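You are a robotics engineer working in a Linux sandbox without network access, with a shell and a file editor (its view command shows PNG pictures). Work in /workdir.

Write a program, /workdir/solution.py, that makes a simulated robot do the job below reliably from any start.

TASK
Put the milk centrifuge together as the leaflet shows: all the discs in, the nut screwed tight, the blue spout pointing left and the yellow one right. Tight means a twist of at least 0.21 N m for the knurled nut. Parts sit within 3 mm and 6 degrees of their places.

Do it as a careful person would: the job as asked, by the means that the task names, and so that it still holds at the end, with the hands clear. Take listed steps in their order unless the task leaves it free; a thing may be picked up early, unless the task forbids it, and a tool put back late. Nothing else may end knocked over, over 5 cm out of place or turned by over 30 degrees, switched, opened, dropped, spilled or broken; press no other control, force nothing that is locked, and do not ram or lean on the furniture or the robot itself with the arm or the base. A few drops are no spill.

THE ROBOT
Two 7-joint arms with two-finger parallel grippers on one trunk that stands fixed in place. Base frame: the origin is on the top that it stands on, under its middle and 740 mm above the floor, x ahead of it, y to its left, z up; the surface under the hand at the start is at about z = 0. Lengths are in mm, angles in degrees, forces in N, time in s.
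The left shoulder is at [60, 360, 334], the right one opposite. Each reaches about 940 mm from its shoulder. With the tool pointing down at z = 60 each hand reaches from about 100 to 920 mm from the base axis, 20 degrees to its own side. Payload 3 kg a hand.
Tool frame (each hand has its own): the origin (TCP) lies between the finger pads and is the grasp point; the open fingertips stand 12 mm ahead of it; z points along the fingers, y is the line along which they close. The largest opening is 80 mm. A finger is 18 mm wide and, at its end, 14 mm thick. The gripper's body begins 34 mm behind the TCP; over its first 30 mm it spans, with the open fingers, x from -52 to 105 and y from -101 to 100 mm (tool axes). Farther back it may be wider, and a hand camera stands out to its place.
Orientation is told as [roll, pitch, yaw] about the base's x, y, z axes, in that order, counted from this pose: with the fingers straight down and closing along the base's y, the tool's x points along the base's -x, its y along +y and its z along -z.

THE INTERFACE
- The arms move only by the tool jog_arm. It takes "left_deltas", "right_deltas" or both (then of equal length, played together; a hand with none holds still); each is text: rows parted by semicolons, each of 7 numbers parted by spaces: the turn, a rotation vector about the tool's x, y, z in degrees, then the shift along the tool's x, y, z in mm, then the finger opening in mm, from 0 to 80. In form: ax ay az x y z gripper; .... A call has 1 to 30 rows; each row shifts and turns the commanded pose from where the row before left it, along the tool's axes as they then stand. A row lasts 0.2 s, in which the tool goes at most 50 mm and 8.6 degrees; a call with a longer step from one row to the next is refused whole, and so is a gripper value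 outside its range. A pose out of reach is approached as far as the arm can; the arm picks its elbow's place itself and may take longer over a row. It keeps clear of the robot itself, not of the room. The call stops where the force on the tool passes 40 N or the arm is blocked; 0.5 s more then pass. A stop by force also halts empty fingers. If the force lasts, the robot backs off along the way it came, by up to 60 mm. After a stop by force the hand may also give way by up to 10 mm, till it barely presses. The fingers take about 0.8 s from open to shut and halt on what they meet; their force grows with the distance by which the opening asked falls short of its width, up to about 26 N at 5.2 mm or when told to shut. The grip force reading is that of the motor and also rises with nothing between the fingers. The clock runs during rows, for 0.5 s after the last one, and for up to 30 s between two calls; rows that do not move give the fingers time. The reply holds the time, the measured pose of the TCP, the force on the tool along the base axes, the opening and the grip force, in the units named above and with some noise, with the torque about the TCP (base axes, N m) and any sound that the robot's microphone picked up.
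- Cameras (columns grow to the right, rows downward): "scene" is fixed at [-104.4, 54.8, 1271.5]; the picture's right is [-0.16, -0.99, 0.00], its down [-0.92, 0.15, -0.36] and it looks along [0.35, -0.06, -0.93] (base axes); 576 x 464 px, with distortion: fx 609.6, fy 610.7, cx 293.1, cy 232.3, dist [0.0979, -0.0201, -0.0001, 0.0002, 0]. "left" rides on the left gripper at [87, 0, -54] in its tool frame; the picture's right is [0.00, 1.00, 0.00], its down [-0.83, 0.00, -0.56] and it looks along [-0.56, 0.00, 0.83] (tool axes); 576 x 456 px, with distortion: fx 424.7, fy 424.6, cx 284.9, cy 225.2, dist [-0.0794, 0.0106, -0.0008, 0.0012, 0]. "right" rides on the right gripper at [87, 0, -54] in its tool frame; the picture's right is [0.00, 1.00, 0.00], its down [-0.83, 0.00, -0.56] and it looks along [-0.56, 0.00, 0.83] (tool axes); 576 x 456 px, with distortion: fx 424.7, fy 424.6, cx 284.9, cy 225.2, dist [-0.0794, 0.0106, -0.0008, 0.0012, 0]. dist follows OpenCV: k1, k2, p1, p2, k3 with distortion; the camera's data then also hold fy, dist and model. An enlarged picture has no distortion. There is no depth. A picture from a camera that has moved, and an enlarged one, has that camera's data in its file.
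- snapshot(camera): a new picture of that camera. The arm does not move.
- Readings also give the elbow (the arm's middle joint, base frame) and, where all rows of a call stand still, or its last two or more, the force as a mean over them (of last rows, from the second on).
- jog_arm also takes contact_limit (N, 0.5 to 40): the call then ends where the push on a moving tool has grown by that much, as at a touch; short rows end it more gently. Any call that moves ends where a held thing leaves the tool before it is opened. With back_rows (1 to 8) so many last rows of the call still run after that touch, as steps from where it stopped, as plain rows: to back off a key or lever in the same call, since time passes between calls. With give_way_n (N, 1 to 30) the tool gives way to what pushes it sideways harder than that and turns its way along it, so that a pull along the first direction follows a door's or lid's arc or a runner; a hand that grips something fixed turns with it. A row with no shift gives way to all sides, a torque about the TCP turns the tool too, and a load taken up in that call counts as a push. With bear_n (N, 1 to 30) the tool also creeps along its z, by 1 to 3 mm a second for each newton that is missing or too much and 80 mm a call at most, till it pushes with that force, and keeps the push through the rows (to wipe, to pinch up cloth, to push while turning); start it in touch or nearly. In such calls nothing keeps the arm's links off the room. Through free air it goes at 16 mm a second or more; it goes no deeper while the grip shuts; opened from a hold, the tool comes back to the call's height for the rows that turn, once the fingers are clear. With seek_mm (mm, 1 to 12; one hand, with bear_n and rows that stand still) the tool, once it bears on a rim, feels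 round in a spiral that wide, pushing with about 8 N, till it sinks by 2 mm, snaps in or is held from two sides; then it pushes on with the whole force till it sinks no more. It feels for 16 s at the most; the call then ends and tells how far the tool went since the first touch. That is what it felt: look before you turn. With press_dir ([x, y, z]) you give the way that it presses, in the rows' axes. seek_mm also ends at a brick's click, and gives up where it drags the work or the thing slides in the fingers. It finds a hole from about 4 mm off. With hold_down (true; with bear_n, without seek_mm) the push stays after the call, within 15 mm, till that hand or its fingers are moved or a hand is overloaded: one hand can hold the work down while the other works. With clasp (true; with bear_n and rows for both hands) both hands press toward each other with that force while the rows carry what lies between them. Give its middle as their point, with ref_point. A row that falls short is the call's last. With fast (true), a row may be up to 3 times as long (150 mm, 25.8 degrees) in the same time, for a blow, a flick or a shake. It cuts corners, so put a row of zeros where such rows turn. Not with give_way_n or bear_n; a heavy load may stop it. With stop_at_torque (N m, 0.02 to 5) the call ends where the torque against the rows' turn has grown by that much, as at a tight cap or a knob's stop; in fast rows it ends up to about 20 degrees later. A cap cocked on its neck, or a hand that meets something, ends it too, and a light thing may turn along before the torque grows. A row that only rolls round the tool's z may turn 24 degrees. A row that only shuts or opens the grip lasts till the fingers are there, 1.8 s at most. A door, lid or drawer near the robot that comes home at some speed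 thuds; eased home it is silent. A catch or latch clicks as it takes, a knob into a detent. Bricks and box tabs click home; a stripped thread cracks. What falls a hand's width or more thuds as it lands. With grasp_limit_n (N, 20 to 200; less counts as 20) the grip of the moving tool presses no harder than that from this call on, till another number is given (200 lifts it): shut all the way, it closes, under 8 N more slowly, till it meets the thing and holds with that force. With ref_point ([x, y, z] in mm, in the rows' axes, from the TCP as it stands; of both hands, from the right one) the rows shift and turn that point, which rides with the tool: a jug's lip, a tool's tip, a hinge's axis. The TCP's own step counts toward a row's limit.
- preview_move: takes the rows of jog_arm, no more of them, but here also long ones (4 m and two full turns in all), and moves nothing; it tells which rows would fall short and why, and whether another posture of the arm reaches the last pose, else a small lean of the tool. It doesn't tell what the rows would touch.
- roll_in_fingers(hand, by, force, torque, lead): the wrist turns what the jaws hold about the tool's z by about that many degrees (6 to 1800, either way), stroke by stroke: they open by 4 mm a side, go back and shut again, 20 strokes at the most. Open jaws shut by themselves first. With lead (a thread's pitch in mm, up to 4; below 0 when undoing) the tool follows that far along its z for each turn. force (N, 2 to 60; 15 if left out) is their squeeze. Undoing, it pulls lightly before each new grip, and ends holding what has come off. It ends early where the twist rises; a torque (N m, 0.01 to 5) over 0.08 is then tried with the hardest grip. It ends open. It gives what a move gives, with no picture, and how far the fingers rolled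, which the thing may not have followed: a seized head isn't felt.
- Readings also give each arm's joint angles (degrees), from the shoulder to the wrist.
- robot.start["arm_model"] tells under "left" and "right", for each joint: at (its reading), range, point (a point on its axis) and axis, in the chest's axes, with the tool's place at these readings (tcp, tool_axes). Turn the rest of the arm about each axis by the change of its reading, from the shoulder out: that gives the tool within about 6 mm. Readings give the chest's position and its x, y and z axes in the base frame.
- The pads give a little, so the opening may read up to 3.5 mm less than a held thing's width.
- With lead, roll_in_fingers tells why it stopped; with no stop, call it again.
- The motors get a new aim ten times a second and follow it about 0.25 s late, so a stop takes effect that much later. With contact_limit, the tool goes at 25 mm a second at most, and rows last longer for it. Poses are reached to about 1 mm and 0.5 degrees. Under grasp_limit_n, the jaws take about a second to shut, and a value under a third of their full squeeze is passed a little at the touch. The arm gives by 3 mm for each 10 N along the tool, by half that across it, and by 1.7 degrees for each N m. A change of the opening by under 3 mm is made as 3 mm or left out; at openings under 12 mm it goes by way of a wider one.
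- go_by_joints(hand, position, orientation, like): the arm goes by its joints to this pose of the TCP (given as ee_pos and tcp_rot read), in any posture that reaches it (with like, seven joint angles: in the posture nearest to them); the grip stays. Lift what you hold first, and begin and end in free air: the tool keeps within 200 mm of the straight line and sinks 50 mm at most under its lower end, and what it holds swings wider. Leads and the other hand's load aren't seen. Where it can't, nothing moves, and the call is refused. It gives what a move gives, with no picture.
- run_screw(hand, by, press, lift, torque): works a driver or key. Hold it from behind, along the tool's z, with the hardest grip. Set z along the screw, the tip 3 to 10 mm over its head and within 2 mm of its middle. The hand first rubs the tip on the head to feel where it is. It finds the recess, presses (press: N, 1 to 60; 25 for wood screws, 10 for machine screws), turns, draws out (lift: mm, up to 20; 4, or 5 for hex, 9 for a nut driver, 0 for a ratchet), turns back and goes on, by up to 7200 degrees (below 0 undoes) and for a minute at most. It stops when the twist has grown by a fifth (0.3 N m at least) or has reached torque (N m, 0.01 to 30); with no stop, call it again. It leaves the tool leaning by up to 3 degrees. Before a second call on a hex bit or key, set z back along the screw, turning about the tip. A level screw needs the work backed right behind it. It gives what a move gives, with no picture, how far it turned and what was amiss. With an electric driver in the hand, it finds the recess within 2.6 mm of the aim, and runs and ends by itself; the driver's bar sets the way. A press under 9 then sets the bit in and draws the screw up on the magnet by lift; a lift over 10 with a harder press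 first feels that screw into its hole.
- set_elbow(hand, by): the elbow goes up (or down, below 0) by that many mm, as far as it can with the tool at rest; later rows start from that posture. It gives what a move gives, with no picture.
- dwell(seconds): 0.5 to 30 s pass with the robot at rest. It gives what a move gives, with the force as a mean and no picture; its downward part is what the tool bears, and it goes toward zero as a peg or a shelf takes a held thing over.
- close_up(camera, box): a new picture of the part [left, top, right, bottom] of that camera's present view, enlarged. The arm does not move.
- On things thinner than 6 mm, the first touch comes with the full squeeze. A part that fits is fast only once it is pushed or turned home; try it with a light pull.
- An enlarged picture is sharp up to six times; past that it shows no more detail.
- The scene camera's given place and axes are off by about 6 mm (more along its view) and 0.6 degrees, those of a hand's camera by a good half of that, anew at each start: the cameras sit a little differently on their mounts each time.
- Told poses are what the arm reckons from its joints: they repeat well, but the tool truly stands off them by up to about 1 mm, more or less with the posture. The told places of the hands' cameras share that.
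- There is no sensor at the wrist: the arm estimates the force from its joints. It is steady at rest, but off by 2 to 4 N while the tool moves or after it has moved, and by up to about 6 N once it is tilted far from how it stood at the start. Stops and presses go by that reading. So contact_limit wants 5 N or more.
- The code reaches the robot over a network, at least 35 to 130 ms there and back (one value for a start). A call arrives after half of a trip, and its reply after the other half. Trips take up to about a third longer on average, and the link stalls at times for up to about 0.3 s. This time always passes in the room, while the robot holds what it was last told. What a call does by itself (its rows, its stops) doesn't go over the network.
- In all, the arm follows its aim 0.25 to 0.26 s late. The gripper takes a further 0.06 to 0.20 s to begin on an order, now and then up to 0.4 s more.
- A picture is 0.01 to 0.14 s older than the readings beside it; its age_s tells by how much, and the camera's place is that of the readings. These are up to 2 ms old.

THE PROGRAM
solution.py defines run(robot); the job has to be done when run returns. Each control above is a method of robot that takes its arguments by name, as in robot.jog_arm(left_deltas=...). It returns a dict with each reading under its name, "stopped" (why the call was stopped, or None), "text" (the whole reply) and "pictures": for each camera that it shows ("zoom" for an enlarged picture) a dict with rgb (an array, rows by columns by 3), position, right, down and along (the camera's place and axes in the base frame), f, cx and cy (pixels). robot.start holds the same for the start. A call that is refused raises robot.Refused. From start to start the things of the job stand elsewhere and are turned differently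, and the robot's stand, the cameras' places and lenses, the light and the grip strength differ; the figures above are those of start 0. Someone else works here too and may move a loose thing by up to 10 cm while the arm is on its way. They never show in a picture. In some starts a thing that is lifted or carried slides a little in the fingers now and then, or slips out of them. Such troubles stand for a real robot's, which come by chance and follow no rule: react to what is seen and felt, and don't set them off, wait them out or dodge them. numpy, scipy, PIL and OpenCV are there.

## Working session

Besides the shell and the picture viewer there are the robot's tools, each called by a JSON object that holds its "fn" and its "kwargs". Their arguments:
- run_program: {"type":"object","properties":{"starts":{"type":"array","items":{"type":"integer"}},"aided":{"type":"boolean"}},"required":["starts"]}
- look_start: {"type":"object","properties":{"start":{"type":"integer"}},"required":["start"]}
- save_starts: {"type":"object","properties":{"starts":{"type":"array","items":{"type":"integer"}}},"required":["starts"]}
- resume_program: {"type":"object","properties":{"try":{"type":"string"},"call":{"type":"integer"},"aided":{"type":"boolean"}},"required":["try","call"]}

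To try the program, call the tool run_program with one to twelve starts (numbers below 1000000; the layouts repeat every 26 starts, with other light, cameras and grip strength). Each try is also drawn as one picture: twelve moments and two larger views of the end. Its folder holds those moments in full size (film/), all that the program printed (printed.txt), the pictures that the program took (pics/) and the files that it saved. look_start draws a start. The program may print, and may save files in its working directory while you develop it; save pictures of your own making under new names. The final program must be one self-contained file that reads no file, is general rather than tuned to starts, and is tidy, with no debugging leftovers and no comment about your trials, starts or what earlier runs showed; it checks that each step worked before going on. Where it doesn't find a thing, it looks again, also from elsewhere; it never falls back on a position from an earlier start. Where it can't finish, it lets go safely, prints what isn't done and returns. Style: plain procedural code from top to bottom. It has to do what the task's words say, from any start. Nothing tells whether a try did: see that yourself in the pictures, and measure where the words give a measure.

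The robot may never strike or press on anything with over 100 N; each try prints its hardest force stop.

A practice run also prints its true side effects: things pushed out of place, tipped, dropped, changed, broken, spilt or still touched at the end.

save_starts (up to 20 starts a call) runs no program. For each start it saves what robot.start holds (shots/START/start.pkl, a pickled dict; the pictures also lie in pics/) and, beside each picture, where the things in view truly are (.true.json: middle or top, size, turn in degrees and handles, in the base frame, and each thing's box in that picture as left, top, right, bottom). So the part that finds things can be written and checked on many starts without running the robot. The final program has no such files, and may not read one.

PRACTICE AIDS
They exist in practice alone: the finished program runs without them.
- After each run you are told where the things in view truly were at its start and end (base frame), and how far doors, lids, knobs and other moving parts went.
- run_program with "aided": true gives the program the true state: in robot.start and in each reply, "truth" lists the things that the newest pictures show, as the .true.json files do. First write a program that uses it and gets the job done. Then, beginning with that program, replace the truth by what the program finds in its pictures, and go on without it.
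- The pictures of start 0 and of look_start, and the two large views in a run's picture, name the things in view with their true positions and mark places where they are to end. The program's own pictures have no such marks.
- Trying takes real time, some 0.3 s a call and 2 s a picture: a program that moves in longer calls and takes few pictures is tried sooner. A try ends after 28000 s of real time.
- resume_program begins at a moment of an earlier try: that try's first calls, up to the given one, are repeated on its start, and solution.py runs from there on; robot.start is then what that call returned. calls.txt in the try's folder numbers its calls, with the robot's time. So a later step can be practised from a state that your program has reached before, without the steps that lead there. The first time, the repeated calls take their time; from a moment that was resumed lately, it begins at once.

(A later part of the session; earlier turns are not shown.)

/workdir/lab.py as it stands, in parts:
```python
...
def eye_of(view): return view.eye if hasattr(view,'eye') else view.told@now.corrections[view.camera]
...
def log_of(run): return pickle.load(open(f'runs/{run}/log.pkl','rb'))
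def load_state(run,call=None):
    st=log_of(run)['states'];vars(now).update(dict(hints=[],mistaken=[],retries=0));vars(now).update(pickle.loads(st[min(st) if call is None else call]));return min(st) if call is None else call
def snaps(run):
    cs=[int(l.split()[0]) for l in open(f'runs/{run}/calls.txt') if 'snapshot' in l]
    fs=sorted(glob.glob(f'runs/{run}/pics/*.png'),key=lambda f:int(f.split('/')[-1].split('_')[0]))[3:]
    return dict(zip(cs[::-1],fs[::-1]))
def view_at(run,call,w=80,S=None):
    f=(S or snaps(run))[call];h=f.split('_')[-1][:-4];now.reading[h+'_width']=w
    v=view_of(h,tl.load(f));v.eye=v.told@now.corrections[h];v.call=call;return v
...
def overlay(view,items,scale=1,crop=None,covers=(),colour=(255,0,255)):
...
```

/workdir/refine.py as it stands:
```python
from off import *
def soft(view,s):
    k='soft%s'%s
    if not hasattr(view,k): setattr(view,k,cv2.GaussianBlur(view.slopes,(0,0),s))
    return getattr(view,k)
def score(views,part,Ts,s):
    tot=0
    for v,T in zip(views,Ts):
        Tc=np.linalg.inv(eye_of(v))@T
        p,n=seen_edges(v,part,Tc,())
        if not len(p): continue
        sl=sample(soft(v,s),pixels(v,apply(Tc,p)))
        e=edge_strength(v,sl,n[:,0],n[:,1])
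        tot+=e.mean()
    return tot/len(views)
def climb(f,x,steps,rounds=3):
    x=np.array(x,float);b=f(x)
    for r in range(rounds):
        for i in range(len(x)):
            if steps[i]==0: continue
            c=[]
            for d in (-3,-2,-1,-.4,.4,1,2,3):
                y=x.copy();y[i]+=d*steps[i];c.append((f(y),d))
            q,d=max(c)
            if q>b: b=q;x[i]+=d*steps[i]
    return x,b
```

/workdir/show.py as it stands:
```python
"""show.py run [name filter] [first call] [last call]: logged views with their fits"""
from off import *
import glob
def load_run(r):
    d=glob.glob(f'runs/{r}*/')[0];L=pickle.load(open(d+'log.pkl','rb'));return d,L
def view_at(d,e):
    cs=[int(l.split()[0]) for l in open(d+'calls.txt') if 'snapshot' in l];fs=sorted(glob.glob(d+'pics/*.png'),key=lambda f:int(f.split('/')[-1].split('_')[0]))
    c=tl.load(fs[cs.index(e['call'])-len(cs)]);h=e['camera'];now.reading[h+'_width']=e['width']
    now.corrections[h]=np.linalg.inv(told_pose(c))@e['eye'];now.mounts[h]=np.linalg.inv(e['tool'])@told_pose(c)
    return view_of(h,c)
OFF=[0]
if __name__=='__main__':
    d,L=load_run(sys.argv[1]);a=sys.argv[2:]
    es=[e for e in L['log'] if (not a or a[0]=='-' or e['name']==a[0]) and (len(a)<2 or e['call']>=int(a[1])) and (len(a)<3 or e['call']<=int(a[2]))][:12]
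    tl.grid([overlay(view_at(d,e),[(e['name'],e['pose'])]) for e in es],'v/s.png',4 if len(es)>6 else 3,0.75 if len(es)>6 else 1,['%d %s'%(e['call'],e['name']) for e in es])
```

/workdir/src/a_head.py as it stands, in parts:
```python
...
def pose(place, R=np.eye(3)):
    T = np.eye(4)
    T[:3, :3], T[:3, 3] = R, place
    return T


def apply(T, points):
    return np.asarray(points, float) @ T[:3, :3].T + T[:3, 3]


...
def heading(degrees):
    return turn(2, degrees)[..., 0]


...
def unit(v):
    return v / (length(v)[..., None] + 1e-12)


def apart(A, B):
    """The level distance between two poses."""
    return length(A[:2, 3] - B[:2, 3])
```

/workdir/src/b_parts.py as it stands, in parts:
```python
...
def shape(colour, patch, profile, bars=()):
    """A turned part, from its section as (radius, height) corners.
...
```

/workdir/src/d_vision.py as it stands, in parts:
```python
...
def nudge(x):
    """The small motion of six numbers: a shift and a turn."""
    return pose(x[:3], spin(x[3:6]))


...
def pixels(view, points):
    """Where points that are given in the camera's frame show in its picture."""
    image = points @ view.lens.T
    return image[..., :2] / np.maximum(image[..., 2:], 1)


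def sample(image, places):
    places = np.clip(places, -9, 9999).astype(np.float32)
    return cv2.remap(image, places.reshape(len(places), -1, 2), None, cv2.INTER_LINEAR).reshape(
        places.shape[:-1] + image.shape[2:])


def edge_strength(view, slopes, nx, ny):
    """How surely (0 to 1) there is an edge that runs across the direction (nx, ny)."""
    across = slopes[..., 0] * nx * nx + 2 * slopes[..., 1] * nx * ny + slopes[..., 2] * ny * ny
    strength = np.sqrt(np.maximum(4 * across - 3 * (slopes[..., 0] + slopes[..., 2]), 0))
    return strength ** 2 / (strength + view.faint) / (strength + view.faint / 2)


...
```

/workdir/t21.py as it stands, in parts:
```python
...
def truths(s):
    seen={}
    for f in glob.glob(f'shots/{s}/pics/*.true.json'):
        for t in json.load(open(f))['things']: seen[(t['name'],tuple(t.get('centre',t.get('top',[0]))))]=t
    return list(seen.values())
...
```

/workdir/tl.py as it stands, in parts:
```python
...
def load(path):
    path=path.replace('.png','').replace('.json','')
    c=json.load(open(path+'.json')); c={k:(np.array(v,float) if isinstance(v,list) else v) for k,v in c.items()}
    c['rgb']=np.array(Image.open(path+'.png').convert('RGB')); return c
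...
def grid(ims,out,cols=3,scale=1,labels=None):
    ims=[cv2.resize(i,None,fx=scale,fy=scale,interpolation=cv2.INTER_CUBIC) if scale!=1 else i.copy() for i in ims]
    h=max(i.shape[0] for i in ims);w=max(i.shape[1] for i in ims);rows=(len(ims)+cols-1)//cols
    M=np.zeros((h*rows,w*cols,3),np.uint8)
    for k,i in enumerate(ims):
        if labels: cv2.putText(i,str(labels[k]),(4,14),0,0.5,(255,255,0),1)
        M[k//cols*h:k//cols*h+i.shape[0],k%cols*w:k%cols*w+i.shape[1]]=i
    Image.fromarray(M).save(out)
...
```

```bash
cd /workdir; grep -h "in hand\|gripped\|lowered\|place\|level\|measured" runs/015_start4/printed.txt | cut -c1-150 | awk -F'|' '$1>131 && $1<372'; python3 - <<'EOF'
from lab import *
L=log_of('015_start4')
for e in L['log']:
    if e['name']=='disc' and e['held'] and 131<e['call']<372 and e['tool'][2,3]<170 and apart(e['tool'],pose([311,-50,0]))<10: print(e['call'],e['camera'],'tool x',e['tool'][:3,0],e['tool'][:3,3])
EOF
```

```text
140|195 measured disc [271.2 324.3  18.1] [ 0.3  0.2 -0.2] tilt 0.41 0.50
140|195    level [271.2 324.3  18.2] 0.49
142|196 measured disc [271.3 324.1  17.9] [ 0.  -0.1 -0.3] tilt 0.42 0.47
142|196    level [271.2 324.1  18. ] 0.45
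147|201 gripped [-1.   0.2 10.1] [ 0.3  0.4 -0.1] 0.42
150|204 in hand disc same 0.50 slid 0.50 [-0.3 -0.   0.3] [ 0.   0.1 -0. ] 56.60
150|204 place disc [ 51.7 -12.5  -0.9 155.   -0.3  37.8 -39. ] 51.27
153|208 in hand disc same 0.45 slid 0.45 [-0.  0.  0.] [-0. -0. -0.] 56.60
156|210 in hand disc same 0.47 slid 0.47 [-0.  -0.   0.1] [0.2 0.  0. ] 56.60
159|214 lowered [-0.4 -0.3 21.4] home 21.53 [1.2, -3.2, 0.2]
163|219    level [-0.5 -0.2 -0. ] 0.53
169|228 measured disc [278.7 242.7  18. ] [ 0.2  0.1 -0.3] tilt 0.44 0.49
169|228    level [278.7 242.7  18.2] 0.47
171|229 measured disc [278.6 242.6  17.6] [-0.1 -0.1 -0.6] tilt 0.34 0.49
171|229    level [278.7 242.5  17.9] 0.45
178|236 gripped [-1.2  0.2 10.4] [ 0.8  0.6 -0.1] 0.40
181|239 in hand disc same 0.48 slid 0.48 [-0.3 -0.   0.3] [-0.1  0.1 -0. ] 56.60
181|239 place disc [ 51.2 -12.5  -0.4 155.1   0.1  37.4 -69. ] 52.62
184|242 in hand disc same 0.46 slid 0.46 [-0.2  0.   0.1] [-0.1 -0.  -0. ] 56.60
189|246 in hand disc same 0.47 slid 0.47 [-0.1 -0.   0.1] [ 0. -0.  0.] 56.60
192|250 lowered [-0.1  0.5 28.8] home 17.69 [0.3, -2.7, -0.1]
194|250 in hand disc same 0.24 slid 0.51 [-0.   0.  -0.3] [-1. -3. -0.] 56.60
197|255 lowered [ 0.2 -0.1 28.3] home 17.69 [-0.7, -0.6, 2.1]
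199|256 in hand disc same 0.13 slid 0.52 [-0.1 -0.  -0.4] [-1.1 -7.8  0. ] 56.50
204|262 lowered [ 1.1  0.7 29.3] home 17.69 [0.5, -2.4, 1.7]
206|262 in hand disc same 0.18 slid 0.53 [-0.1 -0.  -0.2] [-0.4 -4.3 -0. ] 56.50
210|267 lowered [-0.4  1.6 28.5] home 17.69 [0.8, -1.6, 0.5]
212|268 in hand disc same 0.29 slid 0.54 [ 0.2  0.  -0. ] [ 0.1  3.3 -0. ] 56.50
217|274 lowered [-1.3 -0.5 18. ] home 17.69 [0.8, -1.5, 0.0]
221|278    level [ 0.6 -0.7  0. ] 0.53
236|299 measured disc [263.3 406.4  17.3] [-0.   0.9 -1. ] tilt 0.45 0.51
236|299    level [263.6 406.2  18. ] 0.43
238|300 measured disc [262.8 406.5  16.9] [-0.8  0.3 -1.1] tilt 0.21 0.51
238|300    level [263.2 406.3  17.5] 0.40
244|306 gripped [-6.7  0.2 10.8] [ 0.1  0.2 -0.4] 0.57
247|310 in hand disc same 0.65 slid 0.65 [-0.2 -0.   0.2] [ 0.   0.1 -0. ] 56.60
247|310 place disc [  -0.7    2.7   59.1  138.8   -3.3   39.9 -179. ] 51.07
253|321 in hand disc same 0.50 slid 0.51 [-0.1  0.   0.1] [-0.   0.1 -0. ] 56.60
255|323 in hand disc same 0.51 slid 0.51 [-0.  0.  0.] [-0.  0.  0.] 56.60
259|328 lowered [ 0.3 -0.1 24.3] home 13.77 [-0.5, 0.5, 1.9]
262|329 in hand disc same 0.07 slid 0.58 [-0.6  0.  -0.5] [ -2.  -14.9  -0. ] 56.60
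265|334 lowered [-0.5 -0.7 23.2] home 13.77 [0.9, 0.9, -0.4]
267|334 in hand disc same 0.20 slid 0.62 [-0.3  0.  -0.5] [-1.2 -7.9 -0. ] 56.60
271|340 lowered [ 1.2 -0.6 24.4] home 13.77 [0.6, -1.5, -0.4]
276|343 in hand disc same 0.14 slid 0.57 [-2.2 -0.4 -1.5] [ -3.5 -14.2   0. ] 55.20
279|348 lowered [-0.2  1.2 13.8] home 13.77 [-1.9, -1.1, -1.3]
283|352    level [ 0.8 -0.5 -0. ] 0.59
292|367 measured disc [360.2 250.1  18. ] [-0.2  0.2 -0.3] tilt 0.47 0.49
292|367    level [360.2 250.1  18.2] 0.47
294|368 measured disc [360.  250.4  17.4] [-0.2  0.3 -0.8] tilt 0.25 0.49
294|368    level [360.  250.2  17.7] 0.44
299|374 gripped [-0.9  0.2 10.2] [1.  0.  0.1] 0.49
302|377 in hand disc same 0.52 slid 0.52 [-0.2 -0.   0.2] [-0.1  0.1 -0. ] 56.00
302|377 place disc [ 52.  -12.6  -1.1 155.2  -0.4  37.4 -24. ] 52.32
305|380 in hand disc same 0.47 slid 0.48 [-0.1 -0.1  0.1] [ 0.3  0.1 -0. ] 56.00
310|384 in hand disc same 0.51 slid 0.51 [ 0.1  0.  -0. ] [0.1 0.1 0. ] 56.00
313|389 lowered [-0.1 -0.2 11.5] home 10.95 [-0.1, -2.0, 0.5]
317|393    level [ 0.7 -0.1 -0. ] 0.39
326|406 measured disc [345.  413.6  17. ] [-0.3  0.7 -1.3] tilt 0.45 0.48
326|406    level [345.3 413.8  18. ] 0.38
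328|407 measured disc [344.5 413.3  16.9] [-0.9 -0.5 -1.1] tilt 0.19 0.48
328|407    level [344.9 413.5  17.6] 0.36
333|413 gripped [-2.2  0.1 10.3] [-0.5 -1.1 -0.4] 0.48
336|416 in hand disc same 0.51 slid 0.52 [-0.4 -0.   0.4] [0.2 0.1 0. ] 56.60
336|416 place disc [ -12.2    2.8   70.5  139.3   -4.1   40.2 -179. ] 49.24
342|425 in hand disc same 0.50 slid 0.50 [-0.2  0.   0.2] [-0.1  0.1  0. ] 56.60
344|426 in hand disc same 0.52 slid 0.53 [-0.1  0.   0.1] [-0.1 -0.  -0. ] 56.60
347|430 lowered [-0.4 -0.2 17.3] home 7.18 [-1.3, 1.4, 0.1]
351|433 in hand disc same 0.20 slid 0.57 [-0.2  0.1 -0.1] [-0.9 -4.   0. ] 56.60
355|438 lowered [ 0.3 -0.3 16.6] home 7.18 [-0.2, -1.1, 0.1]
357|439 in hand disc same 0.20 slid 0.61 [-0.8 -0.1 -1. ] [-0.6 -7.7  0. ] 56.50
361|444 lowered [ 1.  -0.1 18.1] home 7.18 [0.6, 0.5, 0.1]
364|446 in hand disc same 0.27 slid 0.62 [-0.3  0.  -0.1] [-0.7 -4.5  0. ] 56.30
367|450 lowered [0.2 1.9 7.2] home 7.18 [-0.2, -1.0, 0.2]
371|454    level [ 0.5 -0.3 -0.1] 0.37
156 right tool x [-0. -1.  0.] [311.8 -51.5 153.7]
189 right tool x [ 0.5 -0.9  0. ] [313.7 -52.  153.8]
194 right tool x [ 0.5 -0.9  0. ] [313.  -51.4 154. ]
199 right tool x [ 0.5 -0.9  0.1] [312.8 -51.4 153.2]
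206 right tool x [ 0.5 -0.9  0.2] [312.2 -50.1 153.6]
212 right tool x [ 0.5 -0.8  0.3] [311.8 -49.5 153.3]
255 left tool x [ 0.5 -0.9  0. ] [316.1 -57.2 153.7]
262 left tool x [ 0.5 -0.9  0. ] [316.4 -56.8 154.6]
267 left tool x [ 0.5 -0.8  0.3] [314.6 -54.2 155.8]
276 left tool x [ 0.5 -0.8  0.4] [313.8 -53.2 156. ]
310 right tool x [-0.3 -1.  -0. ] [312.1 -50.8 154.5]
344 left tool x [ 0.5 -0.9 -0. ] [313.7 -52.8 153.4]
351 left tool x [ 0.5 -0.9 -0. ] [313.8 -52.5 153.5]
357 left tool x [ 0.5 -0.9  0.1] [313.6 -51.7 153.5]
364 left tool x [ 0.5 -0.9  0.2] [313.  -51.6 153.7]
```

```bash
cd /workdir; cat > t22.py <<'EOF'
from lab import *
def logged(run,name=None,lo=0,hi=9999):
    L=log_of(run);load_state(run);S=snaps(run);out=[]
    for e in L['log']:
        if (name is None or e['name']==name) and lo<=e['call']<=hi:
            v=view_at(run,e['call'],e['width'],S);v.eye=e['eye'];out.append((v,e))
    return out
if __name__=='__main__':
    a=sys.argv[1:];es=logged(a[0],None if a[1]=='-' else a[1],int(a[2]),int(a[3]))[:12]
    tl.grid([overlay(v,[(e['name'],e['pose'])]+([e['stack'][-1]] if len(a)>4 else [])) for v,e in es],'v/s.png',4 if len(es)>6 else 3,0.75 if len(es)>6 else 1,['%d %s'%(e['call'],e['name']) for v,e in es])
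EOF
python3 t22.py 015_start4 disc 333 371 1
```

```text
(no output)
```

View /workdir/v/s.png

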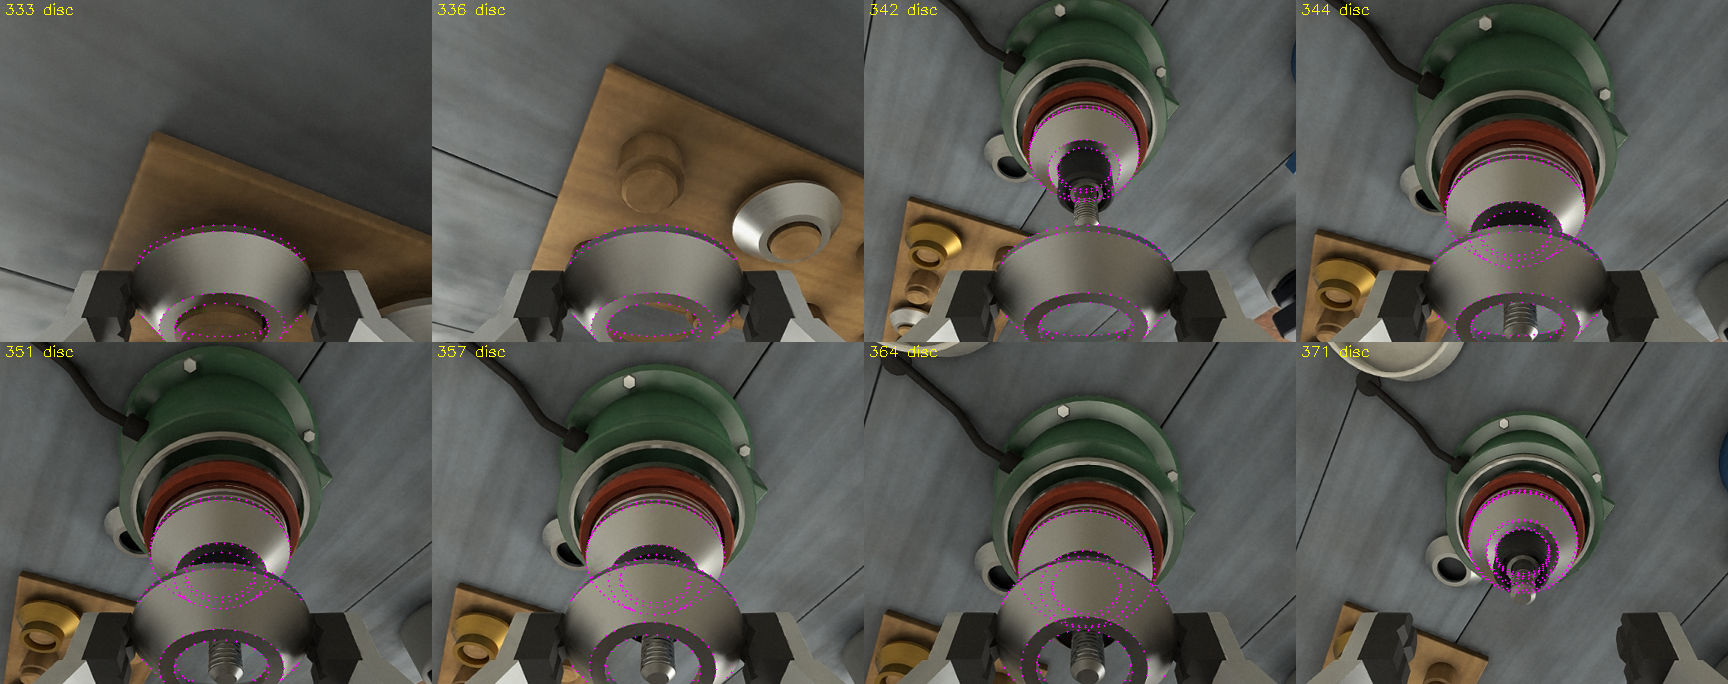

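```bash
cd /workdir; cat > t23.py <<'EOF'
from t22 import *
ims=[];labs=[]
for run,name,n in (('015_start1','nut',(2,3,4,5)),('014_start0','nut',(0,1,2,3))):
    es=logged(run,name);print([(e['call'],e['held']) for v,e in es])
    for k in n:
        v,e=es[k];ims.append(overlay(v,[(name,e['pose'])],3,450));labs.append(e['call'])
tl.grid(ims,'v/s.png',4,1,labs)
EOF
python3 t23.py; cat t13.py
```

```text
[(426, None), (438, None), (440, None), (445, 'nut'), (448, 'nut'), (452, 'nut'), (454, 'nut'), (466, None)]
[(346, None), (348, None), (355, 'nut'), (359, 'nut'), (361, 'nut'), (363, 'nut'), (370, None)]
from show import *
from refine import soft,climb
from scipy.ndimage import maximum_filter
d,L=load_run('014')
E={e['call']:e for e in L['log']}
def ring_score(v,T,R,Zs,s=0.6,n=72,part=None):
    a=np.linspace(0,360,n,endpoint=False)
    Tc=np.linalg.inv(eye_of(v))@T
    P=R[...,None,None]*heading(a)+Zs[...,None,None]*Z
    uv=pixels(v,apply(Tc,P));t=unit(pixels(v,apply(Tc,P+0.1*heading(a+90)))-uv)
    sh=uv.shape[:-1];uv2=uv.reshape(-1,n,2)
    sl=sample(v.slopes,uv2).reshape(sh+(3,));fr=sample(v.free,uv2).reshape(sh)
    e=edge_strength(v,sl,t[...,1],-t[...,0])
    return (e*fr).sum(-1),fr.sum(-1)
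def peaks(items,rr,zz,top=14):
    R,Zs=np.meshgrid(np.arange(*rr,0.2),np.arange(*zz,0.4));S=0;N=0
    for v,T in items:
        o=[ring_score(v,T,R[i:i+10],Zs[i:i+10]) for i in range(0,len(R),10)]
        S=S+np.vstack([a for a,b in o]);N=N+np.vstack([b for a,b in o])
    S=S/np.maximum(N,1);m=S==maximum_filter(S,size=(5,5));idx=np.argsort(-S[m])[:top]
    return [(float(R[m][i].round(1)),float(Zs[m][i].round(1)),round(float(S[m][i]),2)) for i in idx],S
if __name__=='__main__':
    for c,e in E.items(): print(c,e['name'],end='; ')
    print()
    ims=[]
    for name,calls,zs,rr,zz in (('blue spout',(374,376,394),(0,0,72),(40,52),(-4,58)),('yellow spout',(400,402,424),(0,0,118),(38,52),(-4,44)),('chamber',(427,429,448),(0,0,150),(38,52),(-4,46)),('float',(452,454,475),(0,0,168),(18,30),(-4,20)),('tank',(478,480,500),(0,0,186),(40,79),(-2,76))):
        vs=[view_at(d,E[c]) for c in calls]
        for v,c in zip(vs,calls): v.eye=E[c]['eye']
        eye_of=lambda v:v.eye
        Ts=[pose([*E[c]['pose'][:2,3],z]) for c,z in zip(calls,zs)]
        for it in range(3):
            pk,S=peaks(list(zip(vs,Ts)),rr,zz)
            Rr,Zz=np.array(pk[:4])[:,:2].T
            for k,v in enumerate(vs):
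                x,b=climb(lambda x:ring_score(v,pose([*x,zs[k]]),Rr,Zz)[0].sum(),Ts[k][:2,3],[.25,.25],2);Ts[k]=pose([*x,zs[k]])
        print(name,[T[:2,3].round(1).tolist() for T in Ts],pk[:10])
        ims.append(cv2.resize(cv2.applyColorMap(np.clip(S[::-1]*400,0,255).astype(np.uint8),cv2.COLORMAP_JET)[...,::-1],None,fx=2,fy=4,interpolation=0))
    tl.grid(ims,'v/s.png',5)
```

View /workdir/v/s.png

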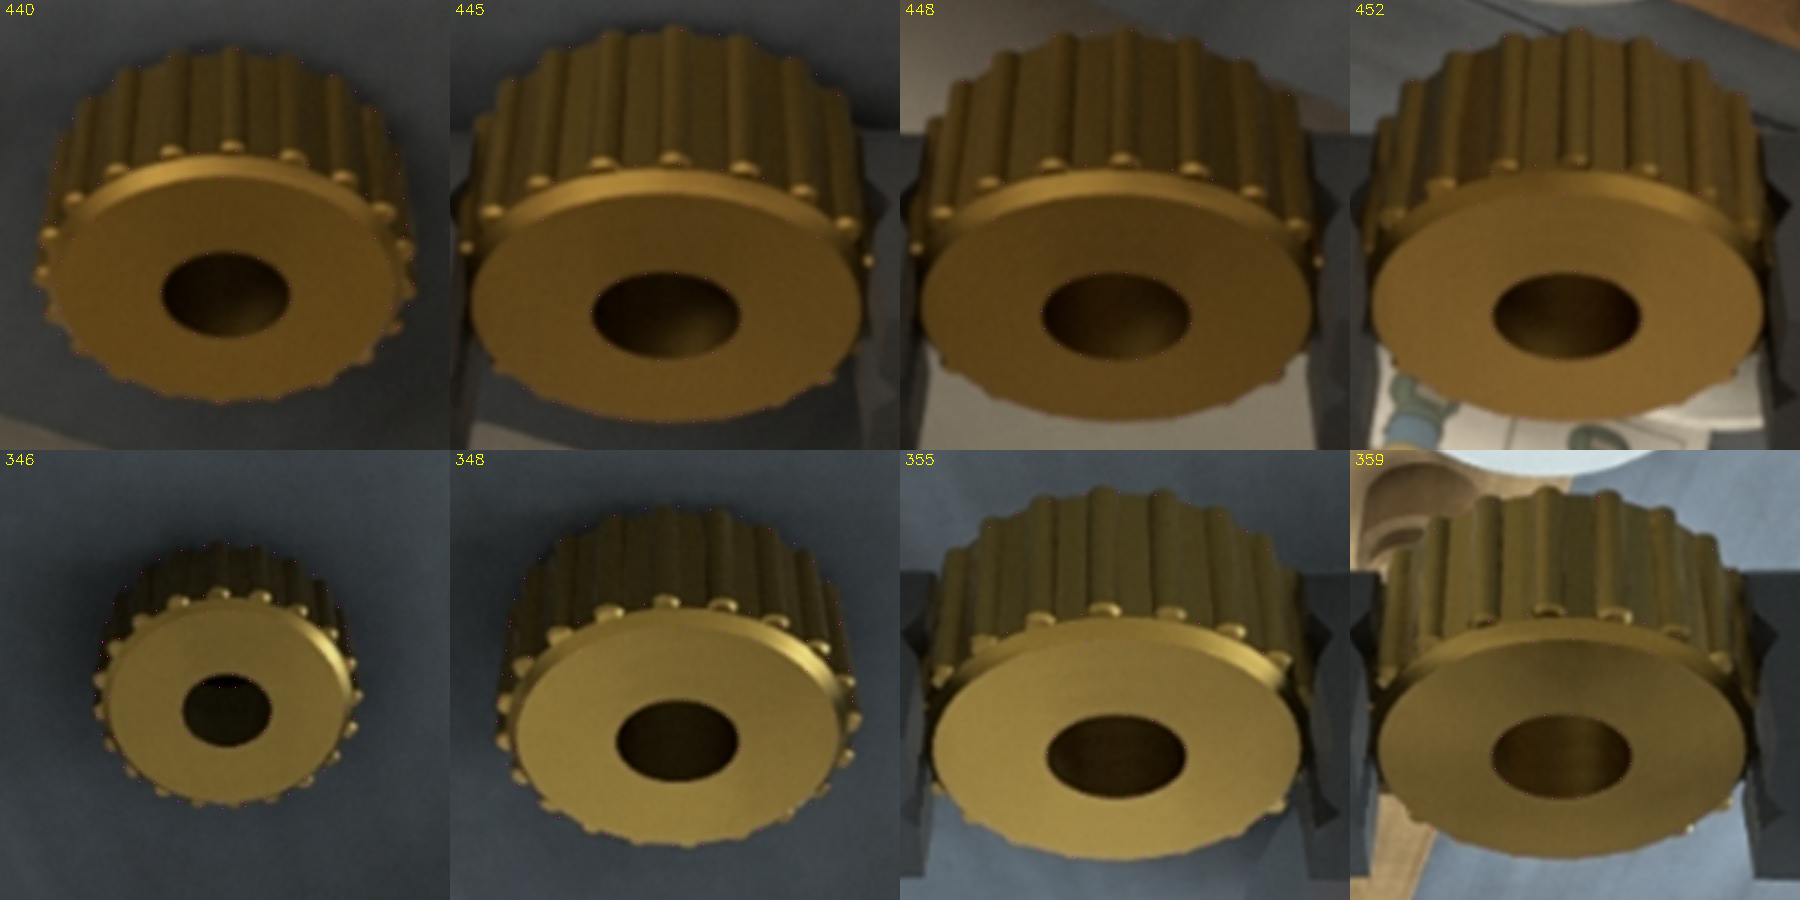

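```bash
cd /workdir; cat > t24.py <<'EOF'
from t22 import *
from scipy.ndimage import maximum_filter
def climb(f,x,steps,rounds=3):
    x=np.array(x,float);b=f(x)
    for r in range(rounds):
        for i in range(len(x)):
            c=[]
            for d in (-3,-2,-1,-.4,.4,1,2,3):
                y=x.copy();y[i]+=d*steps[i];c.append((f(y),d))
            q,d=max(c)
            if q>b: b=q;x[i]+=d*steps[i]
    return x,b
def ring_score(v,T,R,Zs,n=72):
    a=np.linspace(0,360,n,endpoint=False)
    Tc=np.linalg.inv(eye_of(v))@T
    P=R[...,None,None]*heading(a)+Zs[...,None,None]*Z
    uv=pixels(v,apply(Tc,P));t=unit(pixels(v,apply(Tc,P+0.1*heading(a+90)))-uv)
    sh=uv.shape[:-1];uv2=uv.reshape(-1,n,2)
    sl=sample(v.slopes,uv2).reshape(sh+(3,));fr=sample(v.free,uv2).reshape(sh)
    e=edge_strength(v,sl,t[...,1],-t[...,0])
    return (e*fr).sum(-1),fr.sum(-1)
def peaks(items,rr,zz,top=14,dr=0.1,dz=0.2):
    R,Zs=np.meshgrid(np.arange(*rr,dr),np.arange(*zz,dz));S=0;N=0
    for v,T in items:
        o=[ring_score(v,T,R[i:i+10],Zs[i:i+10]) for i in range(0,len(R),10)]
        S=S+np.vstack([a for a,b in o]);N=N+np.vstack([b for a,b in o])
    S=S/np.maximum(N,1);m=S==maximum_filter(S,size=(7,7));idx=np.argsort(-S[m])[:top]
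    return [(float(R[m][i].round(1)),float(Zs[m][i].round(1)),round(float(S[m][i]),2)) for i in idx],S
def study(name,groups,rr,zz,anchor,**k):
    """groups: lists of (view, entry) of one standing part; one xy per group"""
    ims=[]
    for g in groups:
        xy=np.mean([e['pose'][:2,3] for v,e in g],0);Rr,Zz=np.array(anchor,float).T
        x,b=climb(lambda x:sum(ring_score(v,pose(x),Rr,Zz)[0].sum() for v,e in g),[*xy,0],[.25,.25,.3],4)
        pk,S=peaks([(v,pose(x)) for v,e in g],rr,zz,**k);print(name,x,pk[:9])
        ims.append(cv2.resize(cv2.applyColorMap(np.clip(S[::-1]*400,0,255).astype(np.uint8),cv2.COLORMAP_JET)[...,::-1],None,fx=2,fy=4,interpolation=0))
    return ims
if __name__=='__main__':
    a=logged('015_start1','nut',430,445);b=logged('014_start0','nut',0,349)
    ims=study('nut',[a,b],(3,18),(-3,18),[(5.2,14),(13.6,14)])
    ims+=study('float',[logged('014_start0','float',0,456)],(2,28),(-3,20),[(4.5,16),(23,16)])
    tl.grid(ims,'v/s.png',3)
    for s in (0,1,2):
        print([(t['name'],t['size']) for f in glob.glob(f'shots/{s}/pics/*.true.json') for t in json.load(open(f))['things'] if any(k in t['name'] for k in ('nut','float','tank'))])
EOF
python3 t24.py
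```

```text
nut [ 220.4 -705.3   -0.3] [(5.2, 14.0, 0.86), (13.7, 14.0, 0.59), (14.6, 13.0, 0.53), (16.1, 12.4, 0.4), (15.6, 0.2, 0.31), (11.4, 9.6, 0.29), (15.7, 15.8, 0.26), (14.5, -1.8, 0.26), (9.5, 8.0, 0.24)]
nut [ 533.9 -558.1   -0.3] [(5.2, 14.0, 0.91), (13.6, 14.0, 0.65), (14.4, 12.8, 0.54), (16.0, 12.4, 0.37), (15.5, 0.2, 0.33), (16.2, 4.0, 0.28), (16.8, 3.8, 0.27), (14.1, -2.8, 0.27), (13.4, -3.0, 0.26)]
float [ 616.5 -505.7   -1.3] [(4.0, 15.0, 0.84), (6.0, 17.0, 0.72), (24.7, 15.2, 0.72), (22.8, 17.2, 0.6), (24.4, 2.6, 0.34), (24.9, 3.8, 0.33), (2.1, 19.8, 0.28), (23.1, -1.2, 0.26), (23.0, -0.4, 0.26)]
[('float chamber', [97.0, 97.0, 42.0]), ('red float', [50.0, 50.0, 16.0]), ('float chamber', [97.0, 97.0, 42.0]), ('red float', [50.0, 50.0, 16.0]), ('float chamber', [97.0, 97.0, 42.0]), ('red float', [50.0, 50.0, 16.0])]
[('float chamber', [97.0, 97.0, 42.0]), ('red float', [50.0, 50.0, 16.0]), ('float chamber', [97.0, 97.0, 42.0]), ('red float', [50.0, 50.0, 16.0]), ('float chamber', [97.0, 97.0, 42.0]), ('red float', [50.0, 50.0, 16.0])]
[('float chamber', [97.0, 97.0, 42.0]), ('red float', [50.0, 50.0, 16.0]), ('float chamber', [97.0, 97.0, 42.0]), ('red float', [50.0, 50.0, 16.0]), ('float chamber', [97.0, 97.0, 42.0]), ('red float', [50.0, 50.0, 16.0])]
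```

```bash
cd /workdir; cat > t25.py <<'EOF'
from t24 import *
g=logged('014_start0','tank',0,482);print([e['call'] for v,e in g])
g+=logged('014_start0','tank',500,501)[:0]
study('tank',[g],(3,20),(5,30),[(75,72),(71.4,72),(8.6,24),(11,24)],dr=0.15,dz=0.3)
study('tank',[g],(36,79),(-2,76),[(75,72),(71.4,72),(8.6,24),(11,24)],dr=0.3,dz=0.5)
es=logged('014_start0','tank');ims=[overlay(v,[('tank',e['pose'])],1.5) for v,e in es]
tl.grid([ims[k] for k in (0,1,2,3,4,-1)],'v/s.png',3,0.75,[es[k][1]['call'] for k in (0,1,2,3,4,-1)])
EOF
python3 t25.py
```

```text
[478, 480]
tank [ 476.8 -427.    -0.8] [(8.7, 23.3, 0.92), (7.5, 21.5, 0.88), (9.3, 5.0, 0.52), (11.7, 16.1, 0.49), (11.5, 19.7, 0.46), (10.8, 6.8, 0.43), (3.4, 14.3, 0.39), (12.4, 28.1, 0.32), (16.2, 12.2, 0.29)]
tank [ 476.8 -427.    -0.8] [(71.1, 72.5, 0.84), (74.1, 74.5, 0.76), (75.0, 72.5, 0.71), (44.7, 11.5, 0.68), (68.1, 32.0, 0.52), (64.2, 35.5, 0.47), (65.7, 34.0, 0.47), (56.7, 42.5, 0.37), (58.8, 41.0, 0.34)]
```

View /workdir/v/s.png

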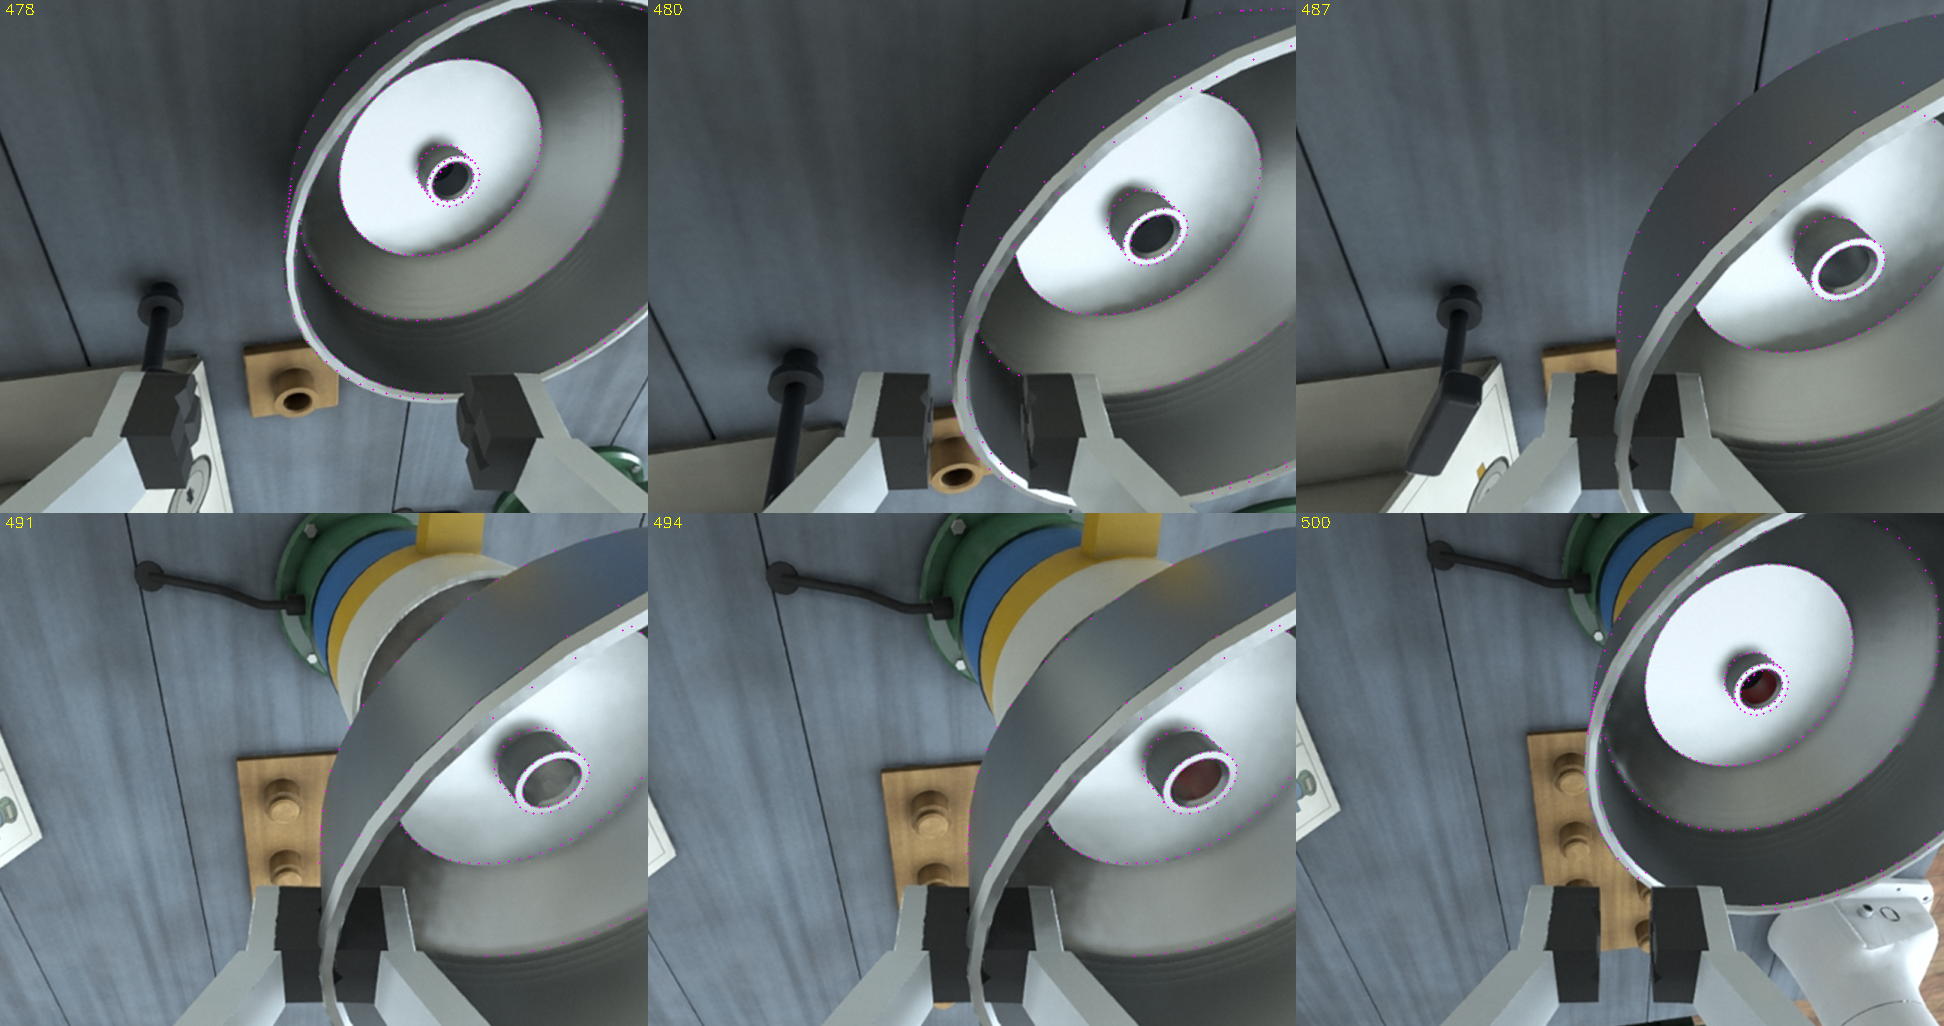

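```bash
cd /workdir; cat > t25.py <<'EOF'
from t24 import *
g=logged('014_start0','tank',0,482)
s=logged('014_start0','tank',500,501)
for an in ([(75,72),(71.2,72),(44.7,11)],[(7,22),(9,22),(44.7,11),(71.2,72)]):
    study('tank',[g],(4,13),(5,30),an,dr=0.1,dz=0.2)
    study('tank',[g],(42,48),(6,16),an,dr=0.1,dz=0.2)
    study('tank',[g],(62,78),(28,76),an,dr=0.2,dz=0.4)
# in hand: free pose from the large circles, then the boss
for v,e in logged('014_start0','tank',487,501):
    Rr,Zz=np.array([(75,72),(71.2,72),(44.7,11),(7,22),(9,22)]).T
    T0=e['pose'];f=lambda x:T0@nudge(x)
    x,b=climb(lambda x:ring_score(v,f(x),Rr,Zz,144)[0].sum(),np.zeros(6),[.3,.3,.3,.2,.2,0],6)
    print(e['call'],x,b,peaks([(v,f(x))],(4,13),(15,30))[0][:3])
EOF
python3 t25.py; python3 - <<'EOF'
from t22 import *
es=logged('014_start0','tap');ims=[overlay(v,[('tap',e['pose'])],1.5) for v,e in es]
tl.grid(ims[:6],'v/s.png',3,0.75,[e['call'] for v,e in es])
EOF
```

```text
tank [ 476.8 -427.1    0. ] [(8.7, 22.6, 0.92), (7.5, 20.8, 0.88), (10.7, 22.8, 0.63), (11.7, 15.4, 0.48), (11.3, 16.4, 0.48), (9.5, 5.0, 0.47), (11.5, 18.8, 0.46), (10.7, 6.0, 0.44), (4.0, 13.4, 0.35)]
tank [ 476.8 -427.1    0. ] [(44.8, 10.8, 0.68), (42.1, 15.4, 0.31)]
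tank [ 476.8 -427.1    0. ] [(71.2, 72.0, 0.85), (74.2, 74.0, 0.76), (75.0, 72.0, 0.72), (72.8, 70.8, 0.66), (68.2, 31.2, 0.52), (64.6, 34.4, 0.48), (65.4, 33.2, 0.47), (62.4, 36.8, 0.44), (70.4, 29.6, 0.31)]
tank [ 477.  -427.2    0. ] [(8.7, 22.8, 0.92), (7.5, 21.0, 0.88), (10.8, 23.0, 0.63), (9.0, 5.0, 0.49), (11.7, 15.6, 0.49), (11.5, 19.2, 0.46), (10.7, 6.2, 0.44), (4.0, 13.6, 0.35), (12.4, 27.6, 0.32)]
tank [ 477.  -427.2    0. ] [(44.7, 11.0, 0.68), (42.0, 15.8, 0.31)]
tank [ 477.  -427.2    0. ] [(71.0, 72.0, 0.84), (74.0, 74.0, 0.76), (75.0, 72.0, 0.72), (72.8, 71.2, 0.67), (68.0, 31.2, 0.52), (64.4, 34.8, 0.47), (65.4, 33.2, 0.47), (62.0, 37.2, 0.44), (67.0, 62.4, 0.29)]
487 [-0.7  0.6  0.1 -0.2 -0.4  0. ] 252.14351636218197 [(8.9, 22.8, 0.91), (11.0, 22.8, 0.86), (7.7, 21.0, 0.81)]
491 [-0.6  0.4  0.6  0.4  0.2  0. ] 216.81671574807592 [(8.8, 22.8, 0.89), (9.8, 21.4, 0.75), (10.8, 23.0, 0.71)]
494 [-0.3  0.  -0.1 -0.2  0.   0. ] 241.8154526635622 [(8.7, 24.0, 0.9), (7.4, 22.2, 0.8), (10.8, 24.0, 0.75)]
496 [-0.4  0.2  1.   0.2  0.3  0. ] 276.220415183609 [(8.7, 22.8, 0.91), (7.3, 21.0, 0.89), (9.7, 21.4, 0.75)]
500 [ 0.1  0.   0.1  0.2 -0.1  0. ] 464.6268588943266 [(8.7, 23.2, 0.92), (7.7, 20.8, 0.88), (9.7, 21.0, 0.85)]
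```

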